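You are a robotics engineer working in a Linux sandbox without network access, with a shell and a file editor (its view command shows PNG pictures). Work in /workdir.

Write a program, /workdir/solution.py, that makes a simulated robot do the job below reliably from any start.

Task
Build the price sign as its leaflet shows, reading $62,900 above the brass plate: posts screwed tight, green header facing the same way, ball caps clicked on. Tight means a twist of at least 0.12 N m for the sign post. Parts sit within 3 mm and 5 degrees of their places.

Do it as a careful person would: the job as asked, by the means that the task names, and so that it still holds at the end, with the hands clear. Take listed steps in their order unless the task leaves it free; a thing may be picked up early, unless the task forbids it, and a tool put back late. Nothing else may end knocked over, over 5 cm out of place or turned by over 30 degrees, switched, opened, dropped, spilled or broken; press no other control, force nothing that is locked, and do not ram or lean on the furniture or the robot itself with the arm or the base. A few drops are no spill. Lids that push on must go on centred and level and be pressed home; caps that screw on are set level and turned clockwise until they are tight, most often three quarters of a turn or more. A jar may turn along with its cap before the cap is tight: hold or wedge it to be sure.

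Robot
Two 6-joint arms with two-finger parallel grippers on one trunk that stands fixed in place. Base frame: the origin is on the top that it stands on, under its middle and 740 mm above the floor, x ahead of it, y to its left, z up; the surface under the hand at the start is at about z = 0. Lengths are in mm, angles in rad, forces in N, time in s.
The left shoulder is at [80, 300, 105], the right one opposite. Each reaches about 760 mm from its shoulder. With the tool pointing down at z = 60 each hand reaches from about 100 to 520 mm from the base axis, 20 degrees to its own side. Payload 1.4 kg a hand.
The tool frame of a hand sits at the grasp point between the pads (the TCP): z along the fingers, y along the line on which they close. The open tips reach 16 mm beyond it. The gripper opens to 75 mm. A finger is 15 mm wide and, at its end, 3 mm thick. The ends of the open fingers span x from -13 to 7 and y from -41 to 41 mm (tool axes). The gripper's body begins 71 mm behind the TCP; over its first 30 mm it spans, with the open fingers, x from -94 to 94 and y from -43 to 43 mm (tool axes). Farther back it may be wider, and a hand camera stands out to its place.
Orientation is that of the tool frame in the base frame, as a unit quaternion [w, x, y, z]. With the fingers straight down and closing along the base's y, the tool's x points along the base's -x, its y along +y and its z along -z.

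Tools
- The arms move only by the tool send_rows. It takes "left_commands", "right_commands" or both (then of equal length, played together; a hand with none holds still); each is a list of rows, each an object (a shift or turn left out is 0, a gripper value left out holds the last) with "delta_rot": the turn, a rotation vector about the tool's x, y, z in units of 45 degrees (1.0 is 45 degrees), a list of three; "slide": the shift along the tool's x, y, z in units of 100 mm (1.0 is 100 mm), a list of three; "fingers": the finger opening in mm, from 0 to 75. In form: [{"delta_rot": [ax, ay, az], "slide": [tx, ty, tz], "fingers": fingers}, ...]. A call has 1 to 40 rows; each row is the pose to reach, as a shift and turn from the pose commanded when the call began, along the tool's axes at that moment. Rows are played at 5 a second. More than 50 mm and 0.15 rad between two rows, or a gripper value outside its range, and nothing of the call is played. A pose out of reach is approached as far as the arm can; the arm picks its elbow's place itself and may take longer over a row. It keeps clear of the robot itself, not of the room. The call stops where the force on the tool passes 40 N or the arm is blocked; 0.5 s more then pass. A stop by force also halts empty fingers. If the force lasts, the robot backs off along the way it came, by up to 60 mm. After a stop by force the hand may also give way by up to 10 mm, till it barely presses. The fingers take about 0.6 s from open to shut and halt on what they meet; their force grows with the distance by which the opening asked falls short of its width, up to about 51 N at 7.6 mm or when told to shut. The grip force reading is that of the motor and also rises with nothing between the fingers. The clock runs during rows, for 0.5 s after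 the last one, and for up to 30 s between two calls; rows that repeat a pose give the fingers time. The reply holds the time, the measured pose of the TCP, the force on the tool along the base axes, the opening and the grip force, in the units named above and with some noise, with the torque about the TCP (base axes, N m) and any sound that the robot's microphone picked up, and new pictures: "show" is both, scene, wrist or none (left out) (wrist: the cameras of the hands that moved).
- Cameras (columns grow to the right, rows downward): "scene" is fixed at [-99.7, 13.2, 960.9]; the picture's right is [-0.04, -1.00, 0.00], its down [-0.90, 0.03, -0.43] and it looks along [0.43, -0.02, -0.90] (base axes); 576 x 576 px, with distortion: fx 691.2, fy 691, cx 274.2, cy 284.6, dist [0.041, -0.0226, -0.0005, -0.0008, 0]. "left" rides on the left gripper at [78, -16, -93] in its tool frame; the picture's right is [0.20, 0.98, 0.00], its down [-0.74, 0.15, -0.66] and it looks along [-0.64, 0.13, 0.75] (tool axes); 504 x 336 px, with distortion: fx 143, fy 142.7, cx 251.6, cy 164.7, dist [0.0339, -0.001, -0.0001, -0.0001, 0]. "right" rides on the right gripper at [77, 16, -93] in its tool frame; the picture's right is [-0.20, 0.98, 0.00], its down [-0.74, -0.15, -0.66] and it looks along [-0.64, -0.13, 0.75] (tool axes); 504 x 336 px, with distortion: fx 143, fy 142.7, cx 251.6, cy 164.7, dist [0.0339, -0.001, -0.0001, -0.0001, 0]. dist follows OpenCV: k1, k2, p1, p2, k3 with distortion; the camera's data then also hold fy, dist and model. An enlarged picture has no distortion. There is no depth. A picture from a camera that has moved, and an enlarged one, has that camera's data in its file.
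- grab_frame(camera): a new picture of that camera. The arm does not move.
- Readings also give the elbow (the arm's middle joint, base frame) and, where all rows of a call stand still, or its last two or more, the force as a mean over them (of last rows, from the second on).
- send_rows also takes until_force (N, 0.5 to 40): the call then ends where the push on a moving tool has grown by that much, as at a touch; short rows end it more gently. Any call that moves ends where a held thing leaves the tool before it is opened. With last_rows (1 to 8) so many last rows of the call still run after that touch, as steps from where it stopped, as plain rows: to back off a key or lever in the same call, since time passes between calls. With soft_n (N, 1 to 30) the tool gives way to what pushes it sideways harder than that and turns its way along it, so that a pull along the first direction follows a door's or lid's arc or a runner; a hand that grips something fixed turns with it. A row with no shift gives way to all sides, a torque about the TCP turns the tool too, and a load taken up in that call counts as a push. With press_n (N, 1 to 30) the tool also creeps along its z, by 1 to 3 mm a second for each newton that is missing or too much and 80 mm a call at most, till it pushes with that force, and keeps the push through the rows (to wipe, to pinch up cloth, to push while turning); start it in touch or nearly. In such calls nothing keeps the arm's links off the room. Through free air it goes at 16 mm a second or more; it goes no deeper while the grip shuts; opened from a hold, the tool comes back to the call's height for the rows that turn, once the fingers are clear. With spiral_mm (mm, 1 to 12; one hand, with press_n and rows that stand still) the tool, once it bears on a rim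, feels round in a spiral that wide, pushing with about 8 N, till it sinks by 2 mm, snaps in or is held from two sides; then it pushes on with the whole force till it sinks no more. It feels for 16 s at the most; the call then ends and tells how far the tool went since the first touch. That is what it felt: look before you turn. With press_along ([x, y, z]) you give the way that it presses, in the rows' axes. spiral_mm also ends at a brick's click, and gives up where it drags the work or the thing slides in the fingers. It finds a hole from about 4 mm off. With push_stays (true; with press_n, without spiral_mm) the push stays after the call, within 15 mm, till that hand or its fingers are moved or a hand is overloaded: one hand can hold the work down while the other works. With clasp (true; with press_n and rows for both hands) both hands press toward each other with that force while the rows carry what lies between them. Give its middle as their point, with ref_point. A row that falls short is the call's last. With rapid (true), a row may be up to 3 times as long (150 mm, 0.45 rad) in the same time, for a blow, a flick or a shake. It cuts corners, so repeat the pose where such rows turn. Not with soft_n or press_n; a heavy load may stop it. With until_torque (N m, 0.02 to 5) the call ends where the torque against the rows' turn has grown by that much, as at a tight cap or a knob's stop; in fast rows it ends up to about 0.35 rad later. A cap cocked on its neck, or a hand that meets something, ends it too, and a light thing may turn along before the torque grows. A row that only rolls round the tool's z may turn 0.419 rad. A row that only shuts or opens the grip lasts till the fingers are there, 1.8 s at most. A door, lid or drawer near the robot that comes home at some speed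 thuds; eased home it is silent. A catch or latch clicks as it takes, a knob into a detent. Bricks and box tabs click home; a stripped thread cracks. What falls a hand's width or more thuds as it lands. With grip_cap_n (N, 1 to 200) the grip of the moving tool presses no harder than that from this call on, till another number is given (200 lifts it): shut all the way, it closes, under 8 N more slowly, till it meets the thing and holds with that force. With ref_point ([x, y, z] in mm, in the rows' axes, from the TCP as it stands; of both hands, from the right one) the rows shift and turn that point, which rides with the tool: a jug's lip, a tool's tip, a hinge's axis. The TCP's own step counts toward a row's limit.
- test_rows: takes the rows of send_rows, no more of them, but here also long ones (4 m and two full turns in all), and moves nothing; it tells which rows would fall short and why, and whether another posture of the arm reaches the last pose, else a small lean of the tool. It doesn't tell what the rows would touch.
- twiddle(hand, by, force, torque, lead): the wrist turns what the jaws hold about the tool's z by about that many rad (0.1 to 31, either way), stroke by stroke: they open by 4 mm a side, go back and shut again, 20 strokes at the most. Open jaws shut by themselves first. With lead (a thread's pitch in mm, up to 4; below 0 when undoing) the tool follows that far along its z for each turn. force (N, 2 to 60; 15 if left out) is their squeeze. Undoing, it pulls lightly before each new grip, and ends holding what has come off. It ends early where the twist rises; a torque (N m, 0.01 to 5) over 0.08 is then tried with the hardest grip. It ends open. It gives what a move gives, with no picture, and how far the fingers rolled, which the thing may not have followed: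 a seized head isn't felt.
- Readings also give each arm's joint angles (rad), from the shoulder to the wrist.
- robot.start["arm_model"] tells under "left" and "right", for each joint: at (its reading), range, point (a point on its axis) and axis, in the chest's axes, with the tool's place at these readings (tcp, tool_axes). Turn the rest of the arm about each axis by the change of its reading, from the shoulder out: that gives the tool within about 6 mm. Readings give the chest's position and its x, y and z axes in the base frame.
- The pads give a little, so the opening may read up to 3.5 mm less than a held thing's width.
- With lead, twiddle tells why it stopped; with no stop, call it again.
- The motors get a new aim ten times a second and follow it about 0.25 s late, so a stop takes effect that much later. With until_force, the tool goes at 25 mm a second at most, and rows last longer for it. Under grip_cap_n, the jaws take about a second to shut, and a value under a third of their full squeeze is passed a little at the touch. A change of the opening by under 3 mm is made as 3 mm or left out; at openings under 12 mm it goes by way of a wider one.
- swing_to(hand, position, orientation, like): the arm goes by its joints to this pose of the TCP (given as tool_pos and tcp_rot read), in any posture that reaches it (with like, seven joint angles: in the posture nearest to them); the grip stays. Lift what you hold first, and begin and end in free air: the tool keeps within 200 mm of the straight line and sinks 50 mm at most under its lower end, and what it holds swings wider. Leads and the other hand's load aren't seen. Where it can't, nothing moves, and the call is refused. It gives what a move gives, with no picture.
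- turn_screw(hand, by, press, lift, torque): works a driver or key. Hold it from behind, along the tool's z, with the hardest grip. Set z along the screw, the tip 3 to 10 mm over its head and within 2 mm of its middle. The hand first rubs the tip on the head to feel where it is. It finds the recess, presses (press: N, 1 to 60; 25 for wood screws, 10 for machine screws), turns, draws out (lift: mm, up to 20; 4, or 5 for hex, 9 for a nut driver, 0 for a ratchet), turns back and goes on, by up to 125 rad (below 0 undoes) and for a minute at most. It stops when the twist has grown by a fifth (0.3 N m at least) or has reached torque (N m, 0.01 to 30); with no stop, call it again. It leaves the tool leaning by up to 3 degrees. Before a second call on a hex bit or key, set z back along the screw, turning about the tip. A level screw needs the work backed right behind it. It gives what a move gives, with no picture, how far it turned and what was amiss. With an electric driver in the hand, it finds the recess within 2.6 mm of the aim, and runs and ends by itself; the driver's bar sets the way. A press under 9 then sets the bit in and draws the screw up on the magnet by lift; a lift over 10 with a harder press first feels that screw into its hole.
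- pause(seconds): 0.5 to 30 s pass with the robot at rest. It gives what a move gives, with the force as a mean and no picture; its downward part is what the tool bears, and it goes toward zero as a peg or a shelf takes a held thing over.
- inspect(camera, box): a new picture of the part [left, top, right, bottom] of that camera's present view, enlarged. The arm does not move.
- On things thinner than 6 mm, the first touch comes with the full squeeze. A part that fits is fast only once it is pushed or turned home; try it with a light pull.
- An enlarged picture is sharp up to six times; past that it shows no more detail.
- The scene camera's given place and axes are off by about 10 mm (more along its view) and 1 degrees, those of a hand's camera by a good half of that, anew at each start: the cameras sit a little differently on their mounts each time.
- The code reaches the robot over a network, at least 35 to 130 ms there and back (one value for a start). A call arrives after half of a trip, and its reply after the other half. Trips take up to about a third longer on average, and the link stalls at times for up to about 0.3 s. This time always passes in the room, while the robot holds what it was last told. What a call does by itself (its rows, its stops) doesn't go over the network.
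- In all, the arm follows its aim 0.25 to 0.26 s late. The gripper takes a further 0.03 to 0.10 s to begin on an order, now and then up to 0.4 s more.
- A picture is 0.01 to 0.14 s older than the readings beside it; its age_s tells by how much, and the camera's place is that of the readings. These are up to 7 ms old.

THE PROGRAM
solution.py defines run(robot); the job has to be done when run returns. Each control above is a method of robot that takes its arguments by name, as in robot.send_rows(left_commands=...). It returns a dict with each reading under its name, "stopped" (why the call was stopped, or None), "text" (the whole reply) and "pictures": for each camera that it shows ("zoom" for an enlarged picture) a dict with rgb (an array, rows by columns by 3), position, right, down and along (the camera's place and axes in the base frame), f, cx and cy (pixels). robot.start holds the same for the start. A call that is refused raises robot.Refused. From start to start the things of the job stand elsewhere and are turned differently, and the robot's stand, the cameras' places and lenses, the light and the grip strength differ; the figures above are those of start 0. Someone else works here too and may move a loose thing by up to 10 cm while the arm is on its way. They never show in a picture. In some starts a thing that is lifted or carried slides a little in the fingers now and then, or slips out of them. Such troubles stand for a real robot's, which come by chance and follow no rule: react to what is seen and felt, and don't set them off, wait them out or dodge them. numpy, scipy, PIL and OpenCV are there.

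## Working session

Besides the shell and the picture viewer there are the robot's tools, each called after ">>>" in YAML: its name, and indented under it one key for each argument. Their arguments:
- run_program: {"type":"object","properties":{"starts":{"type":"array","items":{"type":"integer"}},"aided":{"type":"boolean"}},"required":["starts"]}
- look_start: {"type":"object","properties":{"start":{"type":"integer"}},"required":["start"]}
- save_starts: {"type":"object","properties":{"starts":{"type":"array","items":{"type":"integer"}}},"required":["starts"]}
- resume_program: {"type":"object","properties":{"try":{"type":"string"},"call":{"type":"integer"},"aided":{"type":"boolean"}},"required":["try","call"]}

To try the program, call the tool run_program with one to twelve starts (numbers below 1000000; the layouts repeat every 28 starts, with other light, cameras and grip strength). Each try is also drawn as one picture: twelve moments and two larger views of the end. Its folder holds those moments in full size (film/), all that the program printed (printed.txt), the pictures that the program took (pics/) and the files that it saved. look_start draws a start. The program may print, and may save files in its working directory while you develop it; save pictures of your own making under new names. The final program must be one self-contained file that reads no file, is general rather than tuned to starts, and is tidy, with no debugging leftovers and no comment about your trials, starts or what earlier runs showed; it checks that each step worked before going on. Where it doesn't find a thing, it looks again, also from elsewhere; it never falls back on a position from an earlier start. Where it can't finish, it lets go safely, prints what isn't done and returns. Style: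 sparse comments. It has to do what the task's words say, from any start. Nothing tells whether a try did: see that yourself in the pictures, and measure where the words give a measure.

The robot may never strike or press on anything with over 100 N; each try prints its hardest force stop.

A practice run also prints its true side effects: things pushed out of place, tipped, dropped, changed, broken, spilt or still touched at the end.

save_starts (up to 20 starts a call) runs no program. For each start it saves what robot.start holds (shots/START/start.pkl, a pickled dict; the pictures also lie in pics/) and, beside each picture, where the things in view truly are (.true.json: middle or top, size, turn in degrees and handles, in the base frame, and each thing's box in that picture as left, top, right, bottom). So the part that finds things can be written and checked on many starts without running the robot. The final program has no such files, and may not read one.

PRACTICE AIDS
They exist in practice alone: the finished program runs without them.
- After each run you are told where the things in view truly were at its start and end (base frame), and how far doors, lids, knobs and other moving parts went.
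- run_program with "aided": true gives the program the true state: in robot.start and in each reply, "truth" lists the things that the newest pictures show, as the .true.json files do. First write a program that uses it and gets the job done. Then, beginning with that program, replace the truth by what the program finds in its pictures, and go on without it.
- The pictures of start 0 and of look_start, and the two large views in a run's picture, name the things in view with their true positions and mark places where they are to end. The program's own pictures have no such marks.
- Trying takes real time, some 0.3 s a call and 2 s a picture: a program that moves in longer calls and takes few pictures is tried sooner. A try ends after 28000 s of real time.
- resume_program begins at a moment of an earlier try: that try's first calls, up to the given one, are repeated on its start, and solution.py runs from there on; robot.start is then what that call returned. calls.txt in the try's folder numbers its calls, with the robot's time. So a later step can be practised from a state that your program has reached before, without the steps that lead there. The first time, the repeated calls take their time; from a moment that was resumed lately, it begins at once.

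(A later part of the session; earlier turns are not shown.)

```bash
cd /workdir && ls && wc -l src/*.py && cat build.py && ls dev && cat sh.sh
```

```text
build.py
dev
lg.sh
mont.py
old
pics
runs
sh.sh
shots
solution.py
src
src_v18
src_v21
src_v23
start0
v
   198 src/a_geom.py
   290 src/b_vision.py
    69 src/c_chain.py
   116 src/d_parts.py
   196 src/e_belief.py
   227 src/f_arm.py
   289 src/g_bench.py
   237 src/h_plan.py
   604 src/i_job.py
  2226 total
import sys,glob,re
src=''.join(open(f).read() for f in sorted(glob.glob('/workdir/src/[a-z]_*.py')))
if len(sys.argv)>1 and sys.argv[1]=='final':
    src=''.join(l for l in src.splitlines(True) if not l.rstrip().endswith('#dbg'))
else:
    src+=open('/workdir/dev/dbg.py').read()
    for f in sys.argv[1:]: src+='\n\n'+open(f).read()
compile(src,'s','exec');open('/workdir/solution.py','w').write(src);print(len(src.splitlines()),'lines')
arm.pkl
base.py
c1.py
c2.py
c3.py
d1.py
d2.py
d3.py
d4.py
dbg.py
ed.py
ev.py
f2.py
f3.py
f4.py
f5.py
fake.py
fing.pkl
g1.py
h1.py
h2.py
h3.py
h4.py
h5.py
ins.py
k1.py
k2.py
kin.py
lib.py
mv.py
p1.py
p2.py
p3.py
pv.py
pv2.py
pv3.py
pvall.sh
q1.py
q2.py
q3.py
q4.py
q5.py
q6.py
q7.py
replay.py
rp.py
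s1.py
skip.py
sl.py
sn.py
t1.py
t10.py
t11.py
t12.py
t13.py
t14.py
t15.py
t16.py
t17.py
t18.py
t19.py
t2.py
t20.py
t21.py
t22.py
t23.py
t24.py
t25.py
t26.py
t27.py
t28.py
t29.py
t3.py
t30.py
t31.py
t32.py
t4.py
t5.py
t6.py
t7.py
t8.py
t9.py
tr.py
#!/bin/bash
# sh.sh run pattern before after [occurrence]
f=$(ls -d /workdir/runs/$1|head -1)/log.txt
sed -E "s/(right|left) joints allow[^]]*\]//g; s/; the commanded pose (now lies|is now).* ([0-9.]+)$/ \2/; s/stopped in row ([0-9]+) \((left|right) hand\): /STOP\1 /; s/the force on the tool changed by as much as was asked/force/; s/ M \[[^]]*\]//; s/ rows \{\}/r/; s/ None / /; s/'//g; s/  +/ /g; s/out of reach, approached as far as the arm can/OOR/; s/\(1 is at the shoulder\)//" $f | grep -vE "^ #[0-9]+ send_rows *$|^ #[0-9]+ send_rows +STOP| route|^ \[\]|^ saw \{[a-z]*: [0-9.]*\}$|every row is in reach${SKIP:+|$SKIP}" > /tmp/sh.txt
n=$(grep -n -E "$2" /tmp/sh.txt | sed -n "${5:-1}p" | cut -d: -f1)
sed -n "$((n-$3>0?n-$3:1)),$((n+$4))p" /tmp/sh.txt | cut -c1-${W:-170}
```

```bash
cd /workdir && cat src/a_geom.py src/b_vision.py
```

```text
import contextlib
import itertools
import re
from collections import Counter, namedtuple

import cv2
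import numpy as np
from scipy.linalg import block_diag
from scipy.spatial import ConvexHull
from scipy.spatial.distance import cdist
from scipy.spatial.transform import Rotation

# ---------------------------------------------------------------- geometry

X, Y, Z = np.eye(3)
DEG = np.pi / 180
inv = np.linalg.inv
norm = np.linalg.norm


def unit(v):
    return v / np.maximum(norm(v, axis=-1, keepdims=True), 1e-12)


def rot(v):
    return cv2.Rodrigues(np.asarray(v, float))[0]


def rotvec(R):
    return Rotation.from_matrix(R[:3, :3]).as_rotvec()


def upright(R):
    u, _, v = np.linalg.svd(R)
    return u @ v


def skew(v):
    return np.array([[0, -v[2], v[1]], [v[2], 0, -v[0]], [-v[1], v[0], 0]])


def pose(R=np.eye(3), p=(0, 0, 0)):
    T = np.eye(4)
    T[:3, :3], T[:3, 3] = R, p
    return T


def shift(x=0., y=0., z=0.):
    return pose(p=(x, y, z))


def turn(axis, angle):
    return pose(rot(axis * angle))


def flat(x, y, yaw, z=0.):
    return pose(rot(Z * yaw), (x, y, z))


def twist(v):
    return pose(rot(v[3:6]), v[:3])


def untwist(T):
    return np.r_[T[:3, 3], rotvec(T)]


def adjoint(T):
    R = T[:3, :3]
    return np.block([[R, skew(T[:3, 3]) @ R], [np.zeros((3, 3)), R]])


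def apply(T, pts):
    return np.asarray(pts) @ T[:3, :3].T + T[:3, 3]


def yaw_of(T):
    return np.arctan2(T[1, 0], T[0, 0])


def angle_between(a, b):
    return np.arccos(np.clip(unit(a) @ unit(b), -1, 1))


def blend(A, B, t):
    return pose(A[:3, :3] @ rot(t * rotvec(inv(A) @ B)), (1 - t) * A[:3, 3] + t * B[:3, 3])


class Solid:
    """A convex body with its faces and edges."""

    def __init__(self, pts):
        self.pts = pts = np.asarray(pts, float)
        hull = ConvexHull(pts)
        self.planes = hull.equations[np.unique(hull.equations.round(4) + 0., axis=0, return_index=True)[1]]
        edges = []
        for i, (corners, others) in enumerate(zip(hull.simplices, hull.neighbors)):
            for k, j in enumerate(others):
                n, m = hull.equations[i, :3], hull.equations[j, :3]
                if i < j and n @ m < 0.99999:
                    edges.append([*pts[np.delete(corners, k)], n, m])
        self.edges = np.array(edges)
        crate = np.c_[np.r_[np.eye(3), -np.eye(3)], np.r_[-pts.max(0), pts.min(0)]]
        self.bounds = crate if len(self.planes) > 10 else np.unique(np.r_[crate, self.planes].round(4) + 0., axis=0)

    def outline(self, eye, step):
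        """Points on the silhouette seen from eye, with their tangents and outward directions."""
        a, b, n, m = self.edges.transpose(1, 0, 2)
        rim = (((eye - a) * n).sum(1) > 0) != (((eye - a) * m).sum(1) > 0)
        return sample_edges(a[rim], b[rim], (n + m)[rim], step)

    def hides(self, eye, pts, reach=0.995):
        """Whether the sight line from eye to each point passes through this body."""
        height = self.planes[:, :3] @ eye + self.planes[:, 3]
        rate = (pts - eye) @ self.planes[:, :3].T
        rate[np.abs(rate) < 1e-9] = 1e-9
        t = -height / rate
        enter = np.where(rate < 0, t, 0).max(1)
        return enter < np.minimum(np.where(rate > 0, t, np.inf).min(1), reach)

    def distance(self, pts):
        """A lower bound on the distance of points from this body."""
        return np.max(self.bounds[:, :3] @ pts.T + self.bounds[:, 3:], 0)

    def heights(self, T, pts):
        """How high this body, placed at T, rises over points; 0 beside it and where it spans them high up."""
        planes = self.bounds @ inv(T)
        upward = planes[:, 2] > -1e-6
        z = -(pts[..., :2] @ planes[:, :2].T + planes[:, 3]) / np.where(upward, planes[:, 2] + 2e-6, planes[:, 2])
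        high, low = z[..., upward].min(-1), z[..., ~upward].max(-1)
        return np.where(low < np.minimum(high, 40), high, 0)


def sample_edges(a, b, outward, step):
    count = np.maximum(1, np.round(norm(b - a, axis=1) / step)).astype(int)
    k = np.repeat(np.arange(len(a)), count)
    t = (np.arange(len(k)) - np.repeat(np.cumsum(count) - count, count) + 0.5) / count[k]
    return a[k] + t[:, None] * (b - a)[k], unit(b - a)[k], unit(outward)[k]


def box(x, y, z):
    return Solid(list(itertools.product(x, y, z)))


def lathe(*profile, sides=24, x=0.):
    a = np.arange(sides) * 2 * np.pi / sides
    return Solid([(x + r * np.cos(t), r * np.sin(t), z) for r, z in profile for t in a])


def passes_near(eye, pts, centres, radii):
    """Whether the sight line from eye to each point meets one of the balls."""
    length = norm(pts - eye, axis=1)[:, None]
    ahead = (pts - eye) @ (centres - eye).T / length
    nearest = np.clip(ahead, 0, length)
    return (((centres - eye) ** 2).sum(1) - 2 * nearest * ahead + nearest ** 2 < np.square(radii)).any(1)


class Shape:
    """Convex solids of given materials; rims are the edges of openings in upward faces."""

    def __init__(self, *solids, rims=()):
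        self.solids, self.rims = solids, np.array(rims, float).reshape(-1, 3, 3)
        self.material = solids[0][1]
        self.pts = np.vstack([solid.pts for solid, _ in solids])
        self.centre = (self.pts.min(0) + self.pts.max(0)) / 2
        self.radius = norm(self.pts - self.centre, axis=1).max()
        self.skin = self.on_edges(8, 13)

    def on_edges(self, step, cell):
        """Points along the edges, one to a cell at most."""
        edges = np.vstack([solid.edges for solid, _ in self.solids])
        pts = np.vstack([self.pts, sample_edges(edges[:, 0], edges[:, 1], edges[:, 2], step)[0]])
        return pts[np.unique((pts / cell).round(), axis=0, return_index=True)[1]]

    def hides(self, eye, pts, reach=0.995):
        hidden = passes_near(eye, pts, self.centre[None], self.radius)
        if hidden.any():
            hidden[hidden] = np.any([solid.hides(eye, pts[hidden], reach) for solid, _ in self.solids], 0)
        return hidden

    def distance(self, pts):
        return np.min([solid.distance(pts) for solid, _ in self.solids], 0)

    def contours(self, eye, step):
        """For each material: visible points of the outline, their tangents and their outward directions."""
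        for solid, material in self.solids:
            p, tangent, out = solid.outline(eye, step)
            side = np.cross(tangent, unit(p - eye))
            side = unit(side * np.sign((side * out).sum(1))[:, None])
            keep = np.ones(len(p), bool)
            for other, stuff in self.solids:
                if other is not solid:
                    keep &= ~other.hides(eye, p + 0.6 * side, np.inf if stuff == material else 0.999)
            yield material, p[keep], tangent[keep], side[keep]
        if len(self.rims) and eye[2] > self.rims[0, 0, 2]:
            p, tangent, out = sample_edges(*self.rims.transpose(1, 0, 2), step)
            keep = ~self.hides(eye, p + 0.3 * Z)
            yield "rim", p[keep], tangent[keep], out[keep]


# ---------------------------------------------------------------- pictures

def chroma(rgb):
    level = np.log(rgb + 4.)
    return level[..., 0] - level[..., 1], level[..., 1] - level[..., 2]


def ramp(x, low, high):
    return np.clip((x - low) / (high - low), 0, 1)


def table_colour(rgb):
    """The colour of the commonest chroma among the pixels of middling brightness."""
    rgb = cv2.blur(rgb.astype(np.float32), (5, 5))
    level = rgb.mean(-1)
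    rgb = rgb[(level > 0.55 * np.percentile(level, 80)) & (level < 235)]
    uv = np.stack(chroma(rgb), 1)
    near = np.ones(len(uv), bool)
    for radius in (0.12, 0.08, 0.05):
        off = norm(uv - np.median(uv[near], 0), axis=1)
        near = off <= max(radius, off.min())
    u, v = np.median(uv[near], 0)
    return (np.median(rgb[near, 1]) + 4) * np.exp([u, 0, -v]) - 4


def likeness(material, rgb, table):
    """How well colours fit a material, from 0 to 1, judged against the colour of the grey table."""
    u, v = (a - b for a, b in zip(chroma(rgb), chroma(table)))
    level = rgb.mean(-1)
    if material == "red":
        return ramp(u - 0.7 * np.maximum(v, 0), 0.06, 0.20)
    if material == "green":
        return ramp(0.5 * np.minimum(v, 0.15) - u, 0.11, 0.24)
    if material == "brass":
        return ramp(v - 0.3 * np.maximum(u - 0.3, 0), 0.11, 0.28)
    if material == "bright brass":
        return ramp(v, 0.40, 0.65)
    if material == "plate":
        return ramp(v, 0.28, 0.50) * (1 - likeness("red", rgb, table))
    if material == "wood":
        return ramp(v, 0.08, 0.20) * ramp(u, 0.0, 0.08) * ramp(v - 0.7 * u, -0.05, 0.03)
    if material == "dark":
        return ramp(-level, -115, -80) * ramp(-np.abs(u), -0.25, -0.15) * ramp(-v, -0.2, -0.08)
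    grey = ramp(-np.abs(u), -0.22, -0.12) * ramp(-v, -0.24, -0.12)
    return grey * (ramp(level / table.mean(), 1.15, 1.35) if material == "paper" else ramp(level, 35, 60))


def camera_pose(shot):
    return pose(upright(np.array([shot["right"], shot["down"], shot["along"]], float).T), shot["position"])


class Picture:
    """A shot with its lens; its pose follows what is believed about the camera that took it."""

    def __init__(self, shot, camera):
        self.rgb = cv2.GaussianBlur(shot["rgb"].astype(np.float32), (0, 0), 0.7)
        self.camera = camera
        if camera.arm:
            camera.arm.stand(camera_pose(shot) @ inv(camera.mount))
        self.f = np.array([shot["f"], shot.get("fy", shot["f"])])
        self.c = np.array([shot["cx"], shot["cy"]]) - 0.5
        self.k = np.array(shot.get("dist", np.zeros(5)), float)
        self.size = np.array(self.rgb.shape[1::-1])

    @property
    def pose(self):
        return self.camera.pose

    def distort(self, xy):
        k, x, y = self.k, xy[..., 0], xy[..., 1]
        r = np.minimum(x * x + y * y, 6.)
        s = 1 + r * (k[0] + r * (k[1] + r * k[4]))
        return np.stack([x * s + 2 * k[2] * x * y + k[3] * (r + 2 * x * x),
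                         y * s + 2 * k[3] * x * y + k[2] * (r + 2 * y * y)], -1)

    def project(self, pts):
        """Pixels of points given in the camera's frame."""
        return self.distort(pts[..., :2] / np.maximum(pts[..., 2:], 1.)) * self.f + self.c

    def pixels(self, pts):
        return self.project(apply(inv(self.pose), pts))

    def on_plane(self, px, z):
        """Where the sight lines of pixels meet the level z."""
        seen = (np.asarray(px, float) - self.c) / self.f
        xy = seen.copy()
        for _ in range(8):
            xy += 0.9 * (seen - self.distort(xy))
        C = self.pose
        ray = np.concatenate([xy, np.ones_like(xy[..., :1])], -1) @ C[:3, :3].T
        return C[:3, 3] + ray * (z - C[2, 3]) / np.minimum(ray[..., 2:], -1e-3)

    def inside(self, px, margin=2):
        return ((px >= margin) & (px < self.size - 1 - margin)).all(-1)

    def colours(self, px):
        px = px.astype(np.float32)
        return cv2.remap(self.rgb, px[..., 0], px[..., 1], cv2.INTER_LINEAR, borderMode=cv2.BORDER_REPLICATE)

    def likeness(self, material, rgb=None):
        return likeness(material, self.rgb if rgb is None else rgb, self.camera.table)

    def face(self, T, x, y, z, least=0.12):
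        """The colours, over ranges of x and z, on a part of the plane y of a thing at T; None unless it faces the camera."""
        across, up = np.meshgrid(np.arange(*x), np.arange(*z))
        pts = apply(T, np.stack([across, np.full(up.shape, y), up], -1))
        px = self.pixels(pts)
        facing = unit(self.pose[:3, 3] - pts.mean((0, 1))) @ -T[:3, 1]
        return self.colours(px) if facing > least and self.inside(px).all() else None

    def silhouette(self, shape, T, border=0):
        """A mask of the shape at T and the pixel of the mask's corner; None if it is far out of view."""
        local = inv(self.pose) @ T
        hulls = [self.project(apply(local, solid.pts)) for solid, _ in shape.solids]
        low, high = np.floor(np.vstack(hulls).min(0)) - border, np.ceil(np.vstack(hulls).max(0)) + border
        if (high - low > 3 * self.size).any() or apply(local, shape.pts)[:, 2].min() < 10:
            return None
        mask = np.zeros((high - low + 1).astype(int)[::-1], np.uint8)
        for px in hulls:
            cv2.fillConvexPoly(mask, cv2.convexHull(((px - low) * 16).round().astype(np.int32)), 1, shift=4)
        return mask, low.astype(int)

    def mask(self, shape, T):
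        outline = self.silhouette(shape, T)
        if outline is None:
            return np.zeros(self.size[::-1], bool)
        return window(outline[0], -outline[1], self.size) > 0


def read_glyph(face):
    """The sign that fits a tile's face (x from -21, z from 14) best, and how well it fits."""
    def strokes(image):
        return cv2.GaussianBlur(image, (0, 0), 1.2) - cv2.GaussianBlur(image, (0, 0), 6)

    level = face.mean(-1)
    ink = strokes(1 - level / cv2.morphologyEx(level, cv2.MORPH_CLOSE, np.ones((9, 9))))
    fits = {}
    for sign, lines in GLYPHS.items():
        drawn = np.zeros((46, 36), np.float32)
        cv2.polylines(drawn, [np.int32(line).reshape(-1, 2) - np.int32([-18, 17]) for line in lines], False, 1, 2)
        fits[sign] = cv2.matchTemplate(ink, strokes(drawn), cv2.TM_CCOEFF_NORMED).max()
    log("   glyph", sorted(((round(float(v), 2), k) for k, v in fits.items()), reverse=True)[:3])  #dbg
    return max(fits.items(), key=lambda item: item[1])


def end_taper(face):
    """By how many mm a light tile, shown at four pixels to the mm, is narrower at its first end than at its last."""
    if face is None:
        return 0
    level = face.mean(-1)
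    widths = ramp(level / np.median(level[40:-40, 40:-40]), 0.8, 0.9).sum(1) / 4
    rows = np.flatnonzero(widths > 32)
    return widths[rows[-8:-2]].mean() - widths[rows[2:8]].mean() if len(rows) > 200 else 0


def window(image, corner, size):
    """A part of an image, filled with zeros where it reaches beyond it."""
    move = np.array([[1., 0, -corner[0]], [0, 1, -corner[1]]])
    return cv2.warpAffine(image, move, (int(size[0]), int(size[1])), flags=cv2.INTER_NEAREST)


def best_overlap(pic, votes, shape, T, play):
    """Slide a shape over the table, by play mm at most, to where it covers the most votes.

    Returns their sum, the share of the silhouette that this makes, and the new pose.
    """
    outline = pic.silhouette(shape, T)
    if outline is None:
        return 0, 0, T
    mask, corner = outline
    centre = apply(T, shape.centre)
    reach = int(np.clip(play * pic.f[0] / norm(centre - pic.pose[:3, 3]), 2, 200))
    area = window(votes, corner - reach, np.array(mask.shape[::-1]) + 2 * reach)
    _, gain, _, spot = cv2.minMaxLoc(cv2.matchTemplate(area, mask.astype(np.float32), cv2.TM_CCORR))
    moved = pic.on_plane(pic.pixels(centre) + spot - reach, centre[2])
    return gain, gain / mask.sum(), shift(*(moved - centre)) @ T


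def patches(pic, votes, least):
    """The middles of the connected patches of positive votes that show at least so many mm² of table."""
    mask = cv2.morphologyEx((votes > 0).astype(np.uint8), cv2.MORPH_CLOSE, np.ones((3, 3)))
    _, _, stats, middles = cv2.connectedComponentsWithStats(mask)
    stats, middles = stats[1:], middles[1:]
    scale = norm(pic.on_plane(middles, 20) - pic.pose[:3, 3], axis=1) / pic.f[0]
    area = stats[:, cv2.CC_STAT_AREA] * scale ** 2
    return [middles[k] for k in np.argsort(-area) if area[k] > least and stats[k, cv2.CC_STAT_AREA] > 8]


def best_pose(pic, votes, shape, rest, middle, settle=None):
    """The pose of a shape in one way of resting that best explains the votes round a pixel, as best_overlap gives it.

    With settle, which turns a pose on the bare table into one on what stands there, the shape may also lean.
    """
    def attempt(T, play):
        gain, fill, slid = best_overlap(pic, votes, shape, T, play)
        for _ in range(2 if settle else 0):
            gain, fill, slid = best_overlap(pic, votes, shape, settle(shape, below(slid, T)), 8)
        return gain, fill, slid, below(slid, T)

    def below(slid, T):
        return shift(*(apply(slid, shape.centre) - apply(T, shape.centre))[:2]) @ T

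    stance, yaws = rest
    centre = apply(stance, shape.centre)
    spot = pic.on_plane(middle, centre[2])
    T = max((attempt(flat(*spot[:2], yaw) @ shift(*-centre[:2]) @ stance, 0.7 * shape.radius + 10) for yaw in yaws),
            key=lambda trial: trial[0])[3]
    about = shift(*apply(T, shape.centre))
    return max((attempt(about @ turn(Z, angle) @ inv(about) @ T, 10)[:3]
                for angle in np.linspace(-1, 1, 7) * min(0.15, 10 / shape.radius)), key=lambda trial: trial[0])


def pixel_rates(pic, T, p, normal):
    """How fast the points p of a shape at T (camera frame) move along the normals under a twist of the shape."""
    q = apply(T, p)
    px = pic.project(q)
    rate = np.stack([((pic.project(q + 0.01 * axis) - px) * normal).sum(1) / 0.01 for axis in T[:3, :3].T], 1)
    return np.c_[rate, np.cross(p, rate)]


def find_edges(pic, T, shape, doubt, hidden):
    """Match the outline of a shape at T (camera frame), whose twist has the covariance doubt, to edges.

    Returns, for each match, the shape's point and tangent, the edge's pixel and normal, the pixels searched
    and the least scatter to expect; and how many points were sought.
    """
    eye = inv(T)[:3, 3]
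    width = 2 if pic.f[0] < 250 else 3
    step = np.clip(5 * norm(eye - shape.centre) / pic.f[0], shape.radius / 60, 6)
    found, sought = [np.zeros((0, 12))], 0
    for material, p, tangent, out in shape.contours(eye, step):
        q = apply(T, p)
        keep = (q[:, 2] > 15) & pic.inside(pic.project(q), 2 * width)
        if keep.any():
            keep[keep] = ~hidden(p[keep]) & ~hidden(p[keep] + 2 * out[keep] + (material == "rim") * 0.5 * Z)
        p, q, tangent, out = p[keep], q[keep], tangent[keep], out[keep]
        px = pic.project(q)
        along = unit(pic.project(q + 0.1 * tangent @ T[:3, :3].T) - px)
        normal = along[:, ::-1] * (1, -1)
        normal *= np.sign(((pic.project(q + 0.1 * out @ T[:3, :3].T) - px) * normal).sum(1))[:, None]
        rates = pixel_rates(pic, T, p, normal)
        spread = np.sqrt(((rates @ doubt) * rates).sum(1))
        scale = norm(rates[:, :3], axis=1)
        scatter = np.maximum(0.5, 0.15 * scale)
        reach = np.minimum(3 * spread + np.maximum(3, 4 * scatter), 90)
        keep = (spread < 2 * scale) & (scale > 1) if material == "rim" else np.ones(len(p), bool)
        if not keep.any():
            continue
        p, tangent, px, along, normal, reach, scatter = (a[keep] for a in (p, tangent, px, along, normal, reach, scatter))
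        where, seen = strongest_edges(pic, material, px, along, normal, reach, width)
        found.append(np.c_[p, tangent, px + where[:, None] * normal, normal, reach, scatter][seen])
        sought += len(p)
    return np.split(np.vstack(found), [3, 6, 8, 10, 11], axis=1), sought


def strongest_edges(pic, material, px, along, normal, reach, width):
    """How far along each normal the material ends, and whether such an edge was seen."""
    span = int(reach.max()) + 2 * width + 1
    offsets = np.arange(-span, span + 1)
    line = px[:, None] + offsets[None, :, None] * normal[:, None]
    profile = np.mean([pic.colours(line + s * along[:, None]) for s in (-1.5, 0, 1.5)], 0)
    smooth = cv2.blur(profile, (width, 1), anchor=(0, 0))
    mid = np.arange(2 * width, len(offsets) - 2 * width)
    inner, outer = smooth[:, mid - 2 * width + 1], smooth[:, mid + width]
    slope = norm(profile[:, mid + 1] - profile[:, mid - 1], axis=-1)
    if material == "rim":
        gate = ramp(np.log((inner[..., 0] + 4) / (outer[..., 0] + 4)), 0.05, 0.2)
    elif material == "white":
        gate = pic.likeness(material, inner) * ramp(norm(inner - outer, axis=-1), 5, 15)
    elif material == "dark":
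        gate = pic.likeness(material, inner) * ramp(outer.mean(-1) / (inner.mean(-1) + 4), 1.1, 1.4)
    else:
        inside, outside = (np.maximum(pic.likeness(material, rgb), (material == "red") * pic.likeness("plate", rgb))
                           for rgb in (inner, outer))
        gate = ramp(inside - outside, 0.2, 0.6)
    if material == "brass":
        brighter = pic.likeness("bright brass", inner) - pic.likeness("bright brass", outer)
        gate = np.maximum(gate, 0.6 * outside * ramp(brighter, 0.5, 0.9))
    if material == "green":
        greener = ramp(chroma(outer)[0] - chroma(inner)[0], 0.01, 0.06)
        gate = np.maximum(gate, 0.7 * greener * ramp(outer.mean(-1) / (inner.mean(-1) + 4), 1.1, 1.4))
    peak = np.zeros(slope.shape, bool)
    peak[:, 1:-1] = (slope[:, 1:-1] >= slope[:, :-2]) & (slope[:, 1:-1] > slope[:, 2:])
    far = np.abs(offsets[mid]) / reach[:, None]
    score = peak * gate * np.sqrt(slope) * (1 - 0.5 * far ** 2) * (far <= 1) * pic.inside(line[:, mid], width)
    best = np.clip(score.argmax(1), 1, len(mid) - 2)
    a, b, c = (slope[np.arange(len(px)), best + d] for d in (-1, 0, 1))
    return offsets[mid][best] + 0.5 * (a - c) / np.minimum(a - 2 * b + c, -1e-6), score.max(1) > 1.2
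```

```bash
cd /workdir && cat src/c_chain.py src/d_parts.py src/e_belief.py
```

```text
# ---------------------------------------------------------------- kinematics

class Chain:
    """The kinematics of one arm as its model gives them; all methods take batches."""

    JOINTS = [0, 1, 3, 4, 5, 6]

    def __init__(self, start, side):
        model = start["arm_model"][side]
        chest = pose(np.array(start["chest axes"], float).T, start["chest position"])
        self.at = np.array(model["at"])[self.JOINTS]
        self.limits = np.array(model["range"])[self.JOINTS].T
        self.points = apply(chest, np.array(model["point"])[self.JOINTS])
        self.axes = unit(np.array(model["axis"])[self.JOINTS] @ chest[:3, :3].T)
        self.home = pose(upright(chest[:3, :3] @ np.array(model["tool_axes"]).T), apply(chest, model["tcp"]))
        p, a = self.points, self.axes
        self.wrist = p[5] + a[5] * ((p[4] - p[5]) @ a[5])

    def forward(self, q, base=np.eye(4)):
        """The tool's pose, and a point and the direction of each joint's axis."""
        q = np.asarray(q, float)
        T = np.broadcast_to(base, q.shape[:-1] + (4, 4))
        points, axes = [], []
        for j, (p, a) in enumerate(zip(self.points, self.axes)):
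            points.append(T[..., :3, :3] @ p + T[..., :3, 3])
            axes.append(T[..., :3, :3] @ a)
            angle, K = (q[..., j] - self.at[j])[..., None, None], skew(a)
            link = np.zeros(T.shape)
            link[..., :3, :3] = np.eye(3) + np.sin(angle) * K + (1 - np.cos(angle)) * (K @ K)
            link[..., :3, 3], link[..., 3, 3] = p - link[..., :3, :3] @ p, 1
            T = T @ link
        return T @ self.home, np.stack(points, -2), np.stack(axes, -2)

    def inverse(self, T):
        """Joint angles with the elbow up; not a number where the pose is out of reach."""
        p, a = self.points, self.axes
        ahead = unit(np.cross(a[1], Z))
        side = np.cross(Z, ahead)
        move = T @ inv(self.home)
        wrist = move[..., :3, :3] @ self.wrist + move[..., :3, 3] - p[0]
        bearing = np.arctan2(wrist @ side, wrist @ ahead)
        c, s = np.cos(bearing), np.sin(bearing)
        roll = move[..., :3, :3] @ a[5]

        def plane(v):
            return v @ ahead + 1j * v[..., 2]

        def turned(v):
            return c * (v @ ahead) + s * (v @ side) + 1j * v[..., 2]

        pitch = -np.angle(turned(roll) / plane(a[5]))
        across = np.arcsin(np.clip(c * (roll @ side) - s * (roll @ ahead), -1, 1))
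        upper, fore = plane(p[2] - p[1]), plane(p[3] - p[2])
        span = turned(wrist) - plane(self.wrist - p[3]) * np.exp(-1j * pitch) - plane(p[1] - p[0])
        cosine = (abs(span) ** 2 - abs(upper) ** 2 - abs(fore) ** 2) / (2 * abs(upper) * abs(fore))
        elbow = np.arccos(np.where(abs(cosine) < 0.985, cosine, np.nan)) + np.angle(fore / upper)
        with np.errstate(invalid="ignore"):
            shoulder = -np.angle(span / (upper + fore * np.exp(-1j * elbow)))
        q = self.at + np.stack([bearing * np.sign(a[0, 2]), shoulder, elbow, pitch - shoulder - elbow,
                                (across - np.arcsin(a[5] @ side)) * np.sign(np.cross(a[4], a[5]) @ side), 0 * c], -1)
        short = self.forward(q)[0]
        q[..., 5] += np.sign(a[5] @ self.home[:3, 2]) * np.arctan2((short[..., :3, 1] * T[..., :3, 0]).sum(-1),
                                                                  (short[..., :3, 0] * T[..., :3, 0]).sum(-1))
        return q

    def margin(self, q):
        return np.nan_to_num(np.minimum(q - self.limits[0], self.limits[1] - q).min(-1), nan=-9.)


# ---------------------------------------------------------------- the parts and the gripper

PRICE, HEADING = "$62900", "heading"
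PLINTH_TOP, SLOT_FLOOR, RACK_FLOOR, STUD_X = 26, 12.5, 5, 162
POST_FOOT, POST_SHOULDER, POST_TOP, BAR, BALL = 26.8, 69, 93, 12, 24.5
ABOVE, FROM_THE_HEAD = 28, range(10)
DOWN = pose(np.diag([-1., 1, -1]))

# The strokes on a tile's face: x from its middle and z from its foot, in turn.
GLYPHS = {
    "$": [[1, 59, 1, 22], [10, 50, 5, 53, -4, 53, -9, 48, -5, 43, 6, 39, 10, 33, 6, 28, -4, 28, -9, 32]],
    "0": [[0, 57, 6, 55, 10, 47, 10, 35, 6, 27, 0, 24, -6, 27, -11, 35, -11, 47, -6, 55, 0, 57]],
    "1": [[-7, 50, 1, 57, 1, 24]],
    "2": [[-14, 51, -10, 56, -3, 57, 3, 54, 5, 48, 2, 41, -14, 25, 5, 25], [14, 26, 12, 20]],
    "3": [[-9, 53, -3, 57, 5, 56, 9, 50, 7, 44, -1, 42, 7, 40, 11, 33, 7, 26, -1, 24, -9, 29]],
    "4": [[5, 24, 5, 57, -11, 34, 11, 34]],
    "5": [[9, 56, -8, 56, -9, 42, 0, 45, 8, 42, 10, 35, 7, 27, 0, 24, -6, 25, -10, 29]],
    "6": [[7, 57, 0, 57, -6, 53, -10, 44, -11, 34, -7, 27, 0, 24, 7, 27, 11, 34, 7, 41, 0, 43, -7, 41, -11, 34]],
    "7": [[-10, 56, 10, 56, -3, 24]],
    "8": [[0, 42, -8, 47, -7, 54, 0, 57, 7, 54, 8, 47, 0, 42, -10, 36, -8, 27, 0, 24, 8, 27, 10, 36, 0, 42]],
    "9": [[-7, 24, 0, 25, 6, 28, 10, 37, 11, 48, 7, 55, 0, 57, -7, 55, -11, 48, -7, 41, 0, 39, 7, 41, 11, 48]],
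}

Grasp = namedtuple("Grasp", "pose width gap cost back")
Kind = namedtuple("Kind", "name shape rests grasps round", defaults=((), False))


def slot_rims(count, pitch, z):
    rims = []
    for x, s in itertools.product((np.arange(count) - (count - 1) / 2) * pitch, (-1, 1)):
        rims.append([(x - 21.6, s * 4.6, z), (x + 21.6, s * 4.6, z), -s * Y])
        rims.append([(x + s * 21.6, -4.6, z), (x + s * 21.6, 4.6, z), -s * X])
    return rims


def lying(shape, T, count):
    """A resting pose on the table and the headings to try for it."""
    return shift(z=-apply(T, shape.pts)[:, 2].min()) @ T, np.arange(count) * 2 * np.pi / count


def grasps(z, width, tilts, spins=(0,), back=0., cost=0., opening=22, roll=0):
    """Grasps round the point z of a part's axis, from its top, tilted about the closing line and then rolled."""
    return [Grasp(shift(z=z) @ turn(Z, spin * DEG) @ DOWN @ turn(Y, tilt * DEG) @ flat(0, 0, roll * DEG, -back),
                  width, width + opening, cost + (tilt / 45) ** 2 * (not back), back)
            for spin in spins for tilt in tilts]


def tile_grasps():
    """By the faces from the head; by the faces from a side or the foot; by the edges. The last two serve to right a tile."""
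    found = grasps(60, 8, (0, -15, 15, -30, 30), (0, 180))
    for z, tilt, back in ((43, 45, 18), (33, 90, 14), (23, 135, 18)):
        found += grasps(z, 8, (-tilt, tilt), (0, 180), back, cost=5)
    for z, (tilt, back) in itertools.product((52, 30), ((65, 15.7), (47, 17.2))):
        found += grasps(z, 42, (-tilt, tilt), (90, 270), back, cost=8 + (z < 40))
    for z in (14, 33, 52):
        found += grasps(z, 42, (-90, 90), (90, 270), 13.5, cost=8 + (z != 33), opening=12)
    return found + grasps(33, 66, (-90, 90), (90, 270), 13.5, cost=11, opening=9, roll=90)


def make_kinds():
    level, along = np.eye(4), np.arange(0, 180, 4) * DEG
    plinth = Shape((box((-180, 180), (-36, 36), (3.3, PLINTH_TOP)), "red"),
                   *[(lathe((4, PLINTH_TOP), (4, 36.5), (3, 38), x=x), "brass") for x in (-STUD_X, STUD_X)],
                   rims=slot_rims(6, 47, PLINTH_TOP))
    rack = Shape((box((-215, 215), (-24.1, 24.1), (0, 16)), "wood"), rims=slot_rims(8, 52, 16))
    leaflet = Shape((Solid([(x, y + t, z) for x in (-210, 210) for t in (0, 3) for y, z in ((0, 0), (130, 266))]), "paper"))
    tile = Shape((box((-21, 21), (-4, 4), (0, 66)), "white"))
    gable = Solid([(x, y, z) for y in (-4, 4) for x, z in ((-125, BAR), (125, BAR), (125, 44), (-125, 44), (0, 80))])
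    header = Shape((box((-180, 180), (-16, 16), (0, BAR)), "green"), (gable, "green"))
    post = Shape((lathe((10.7, 0), (10.7, 12), (10, POST_SHOULDER)), "brass"),
                 (lathe((4, POST_SHOULDER), (4, 91.5), (3, POST_TOP)), "brass"))
    cap = Shape((lathe((10.4, 0), (10.4, 12.5), (7, 16)), "brass"),
                (lathe((7, 15), (12.3, 22), (12.5, 27.5), (9.5, 32), (3, 36)), "brass"))
    fallen = [(lying(tile, turn(axis, s * np.pi / 2), 1)[0], along[::3]) for s in (1, -1) for axis in (X, Y)]
    return (Kind("plinth", plinth, [(level, along)]),
            Kind("rack", rack, [(level, along)]),
            Kind("leaflet", leaflet, [(level, np.arange(-120, -59, 4) * DEG)]),
            Kind("tile", tile, [(level, along[::3]), *fallen], tile_grasps()),
            Kind("header", header, [(level, along)], grasps(58, 8, (0, -12, 12, -24, 24, -36, 36), (0, 180))),
            Kind("post", post, [(level, [0]), lying(post, turn(Y, np.pi / 2), 24)],
                 grasps(66, 20, [0]) + grasps(45, 20, (-55, 55, -90, 90), back=8, cost=1), True),
            Kind("cap", cap, [lying(cap, turn(Y, 85 * DEG), 24), (level, [0])],
                 grasps(BALL, 25, [s * tilt for tilt in (15, 32, 50, 60, 72, 85, 100, 115, 130, 145) for s in (-1, 1)], back=7)
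                 + grasps(18, 36, (-85, 85), back=7, cost=2, roll=90), True))


PLINTH, RACK, LEAFLET, TILE, HEADER, POST, CAP = make_kinds()


def finger_kind(side):
    def section(z, back, front, thick, bevel):
        return [(back, 0, z), (front + bevel, side * min(bevel, 1), z), (front, side * thick, z),
                (back, side * min(thick, 5), z)]

    tip, middle, root = section(16, -5.5, 6, 3, 0), section(-13, -26.5, 7, 8, 3), section(-35, -37, 8, 16.5, 0)
    return Kind("finger", Shape((Solid(tip + middle), "dark"), (Solid(middle + root), "dark")), ())


FINGERS = {side: finger_kind(side) for side in (-1, 1)}
FINGER_BALLS = np.array([(x, y, z, r) for z, y, r, xs in (
    (14, 1.5, 2, (-4, 4)), (7, 2, 3, (-9, 4)), (-1, 3, 3.5, (-14, -5, 4)), (-13, 4, 5, (-22, -9, 4)),
    (-24, 6, 7, (-29, -13, 2)), (-36, 8, 9, (-45, -30, -15, 0)), (-47, 9, 11, (-64, -44)),
    (-59, 9, 13, (-83, -58, -32, -4))) for x in xs], float)
PALM_BALLS = np.array([(x, y, -86, 16) for x in (-79, -55, -31, -7) for y in (-28, 0, 28)]
                      + [(-43, 0, -118, 44), (25, 0, -100, 16), (50, 0, -100, 16)])
TRUNK = Kind("trunk", Shape((lathe((52, 0), (52, 95), sides=8), "dark"), (box((-200, 24), (-24, 24), (95, 500)), "dark")), ())


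def rack_slot(k):
    return shift((k - 3.5) * 52, 0, RACK_FLOOR)


def plinth_slot(k):
    return shift((k - 2.5) * 47, 0, SLOT_FLOOR)


# ---------------------------------------------------------------- what is believed about poses

SEEN, BIAS = 0.4, 0.8


class Belief:
    """A Kalman filter over the errors of all frames: cameras, arms and things. It is also the world's frame."""

    pose, located = np.eye(4), True

    def __init__(self):
        self.x, self.P = np.zeros(0), np.zeros((0, 0))

    def rates(self):
        return np.zeros((6, len(self.x)))

    def enrol(self, count):
        self.x, self.P = np.pad(self.x, (0, count)), np.pad(self.P, (0, count))
        return np.arange(len(self.x) - count, len(self.x))

    def fade(self, at, keep, sigma):
        """Keep that share of some errors and add new doubt to them."""
        self.x[at] *= keep
        self.P[at] *= np.reshape(keep, (-1, 1))
        self.P[:, at] *= keep
        self.P[at, at] += np.square(sigma)

    def observe(self, pictures, things, blockers, doubt=None):
        """Learn from the outlines of things; tells for each thing in view what share of its outline was found."""
        prior, failed, things = self.x, {}, list(things)
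        while things:
            self.x = prior
            P, shares = self.align(pictures, things, blockers, doubt)
            log("  saw", {t.name: round(float(s), 2) for t, s in shares.items()})  #dbg
            worst = min(shares, key=shares.get, default=None)
            if worst is None or shares[worst] > SEEN:
                self.P = P
                return failed | shares
            failed[worst] = shares[worst]
            things = [thing for thing in shares if thing is not worst]
        self.x = prior
        return failed

    def state(self):
        return self.x.copy(), self.P.copy()

    def restore(self, state):
        self.x, self.P = (part.copy() for part in state)

    def align(self, pictures, things, blockers, doubt):
        prior, P, shares = self.x, self.P, {}
        for width in (1, 0.65, 0.4, 0.22, 0.1, 0.03):
            placed = [(blocker, blocker.pose) for blocker in blockers]
            terms = [Sighting(pic, thing, placed, width, doubt, P * (width < 1)) for pic in pictures for thing in things]
            things = [thing for thing in things if sum(t.sought for t in terms if t.thing is thing) >= 12]
            terms = [term for term in terms if term.thing in things]
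            if not terms:
                self.x = prior
                return self.P, {}
            for tight in (1, 0.6, 0.4):
                H, weight, pull, blur = zip(*(term.linearise(tight) for term in terms))
                H, weight, blur = np.vstack(H), block_diag(*weight), np.diag(np.concatenate(blur) ** 2)
                gain = self.P @ H.T @ inv(np.eye(len(H)) + weight @ (H @ self.P @ H.T + blur))
                self.x = prior + gain @ (weight @ H @ (self.x - prior) - np.concatenate(pull))
            P = self.P - gain @ weight @ H @ self.P
        for thing in things:
            mine = [term for term in terms if term.thing is thing]
            shares[thing] = sum(term.fitting() for term in mine) / sum(term.sought for term in mine)
        return (P + P.T) / 2, shares


class Sighting:
    """The edges that one picture shows of one thing."""

    def __init__(self, pic, thing, blockers, width, doubt, P):
        self.pic, self.thing = pic, thing
        T, H = self.relative()
        doubt = H @ (thing.belief.P * width ** 2 + P) @ H.T if doubt is None else np.diag(np.square(doubt * width))
        eye, place = pic.pose[:3, 3], thing.pose

        def hidden(pts):
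            pts = apply(place, pts)
            return np.any([b.hides(B, eye, pts) for b, B in blockers if b is not thing] + [np.zeros(len(pts))], 0)

        found, self.sought = find_edges(pic, T, thing.shape, doubt, hidden)
        self.p, tangent, self.px, self.normal = found[:4]
        self.reach, self.scatter = found[4][:, 0], found[5][:, 0]
        lines = np.c_[tangent, np.cross(self.p, tangent)].round(1)
        self.lines = (np.unique(lines, axis=0)[:, None] == lines).all(-1)

    def relative(self):
        """The thing's pose in the camera's frame, and how its twist there depends on the errors."""
        T = self.thing.pose
        return inv(self.pic.pose) @ T, adjoint(inv(T)) @ (self.thing.rates() - self.pic.camera.rates())

    def misfit(self, T):
        return ((self.pic.project(apply(T, self.p)) - self.px) * self.normal).sum(1)

    def linearise(self, tight):
        T, H = self.relative()
        r, J = self.misfit(T), pixel_rates(self.pic, T, self.p, self.normal)
        spread = np.maximum(self.scatter, 0.3 * tight * self.reach)
        w = 1 / (1 + (r / (1.5 * spread)) ** 2) ** 2 / (2.5 * spread) ** 2
        both, on_line = np.c_[J, r], self.lines * w
        shared = on_line @ both / np.sqrt(on_line.sum(1) + 1 / (BIAS * (self.lines * self.scatter).max(1, initial=0)) ** 2)[:, None]
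        sums = both.T @ (w[:, None] * both) - shared.T @ shared
        blur = 0.08 + 0.15 * norm(T[:3, 3]) / self.pic.f[0]
        return H, sums[:6, :6], sums[:6, 6], blur * np.repeat([1, 1 / self.thing.shape.radius], 3)

    def fitting(self):
        return (np.abs(self.misfit(self.relative()[0])) < 3 * self.scatter).sum()


def doubts(x, y, z, about_x, about_y, about_z):
    return np.array([x, y, z, about_x * DEG, about_y * DEG, about_z * DEG])


def on_table(slide, spin):
    return doubts(slide, slide, 0, 0, 0, spin)


IN_SLOT = doubts(0.4, 0.4, 0.3, 1.5, 0.3, 0.7)
SCREWED = doubts(0.1, 0.1, 0.7, 0.1, 0.1, 0)
GRIPPED = doubts(0.7, 0.3, 0.7, 0.5, 1.5, 0.5)
SLIDING = doubts(4, 0.3, 4, 1, 8, 1)
ROLLING = doubts(2.5, 1, 2.5, 12, 12, 12)


class Frame:
    """A pose that rides on a parent frame; its error is a twist along the parent's axes about a pivot."""

    def __init__(self, belief):
        self.belief, self.at, self.parent = belief, belief.enrol(6), None
        self.pivot, self.rest = np.eye(4), turn(Z, -np.pi / 2)

    def attach(self, parent, rel, sigma, pivot=None):
        self.parent, self.pivot = parent, shift(*(rel[:3, 3] if pivot is None else pivot))
        self.rest = inv(self.pivot) @ rel
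        self.belief.fade(self.at, 0, sigma)

    def loosen(self, sigma):
        self.belief.fade(self.at, 1, sigma)

    @property
    def located(self):
        return self.parent is not None and self.parent.located

    @property
    def rel(self):
        return self.pivot @ twist(self.belief.x[self.at]) @ self.rest

    @property
    def pose(self):
        return self.parent.pose @ self.rel

    def rates(self):
        """How the world twist of this frame depends on the errors."""
        J = self.parent.rates()
        J[:, self.at] = adjoint(self.parent.pose @ self.pivot @ shift(*self.belief.x[self.at[:3]]))
        return J


class Thing(Frame):
    def __init__(self, belief, kind):
        super().__init__(belief)
        self.kind, self.shape, self.name = kind, kind.shape, kind.name
        self.sign = self.former_sign = self.former_place = self.grasp = self.site = None
        self.seen = True

    def lose(self):
        self.former_sign, self.former_place, self.seen = self.sign or self.former_sign, self.pose[:3, 3], True
        self.parent = self.sign = self.site = None

    def points(self):
        return apply(self.pose, self.shape.pts)

    def redefine(self, turned):
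        """Relabel the sides of a symmetric thing."""
        self.rest = self.rest @ turned

    def hides(self, T, eye, pts):
        back = inv(T)
        return self.shape.hides(apply(back, eye), apply(back, pts))


class Camera(Frame):
    """The scene camera, or the camera of an arm."""

    def __init__(self, belief, name, shot, arm=None):
        super().__init__(belief)
        self.name, self.arm, self.table = name, arm, table_colour(shot["rgb"])
        self.mount = inv(arm.read) @ camera_pose(shot) if arm else camera_pose(shot)
        self.attach(arm or belief, self.mount, doubts(6, 6, 6, 0.6, 0.6, 0.6) if arm else doubts(10, 10, 16, 1, 1, 1))
        self.lens = Picture(shot, self)
```

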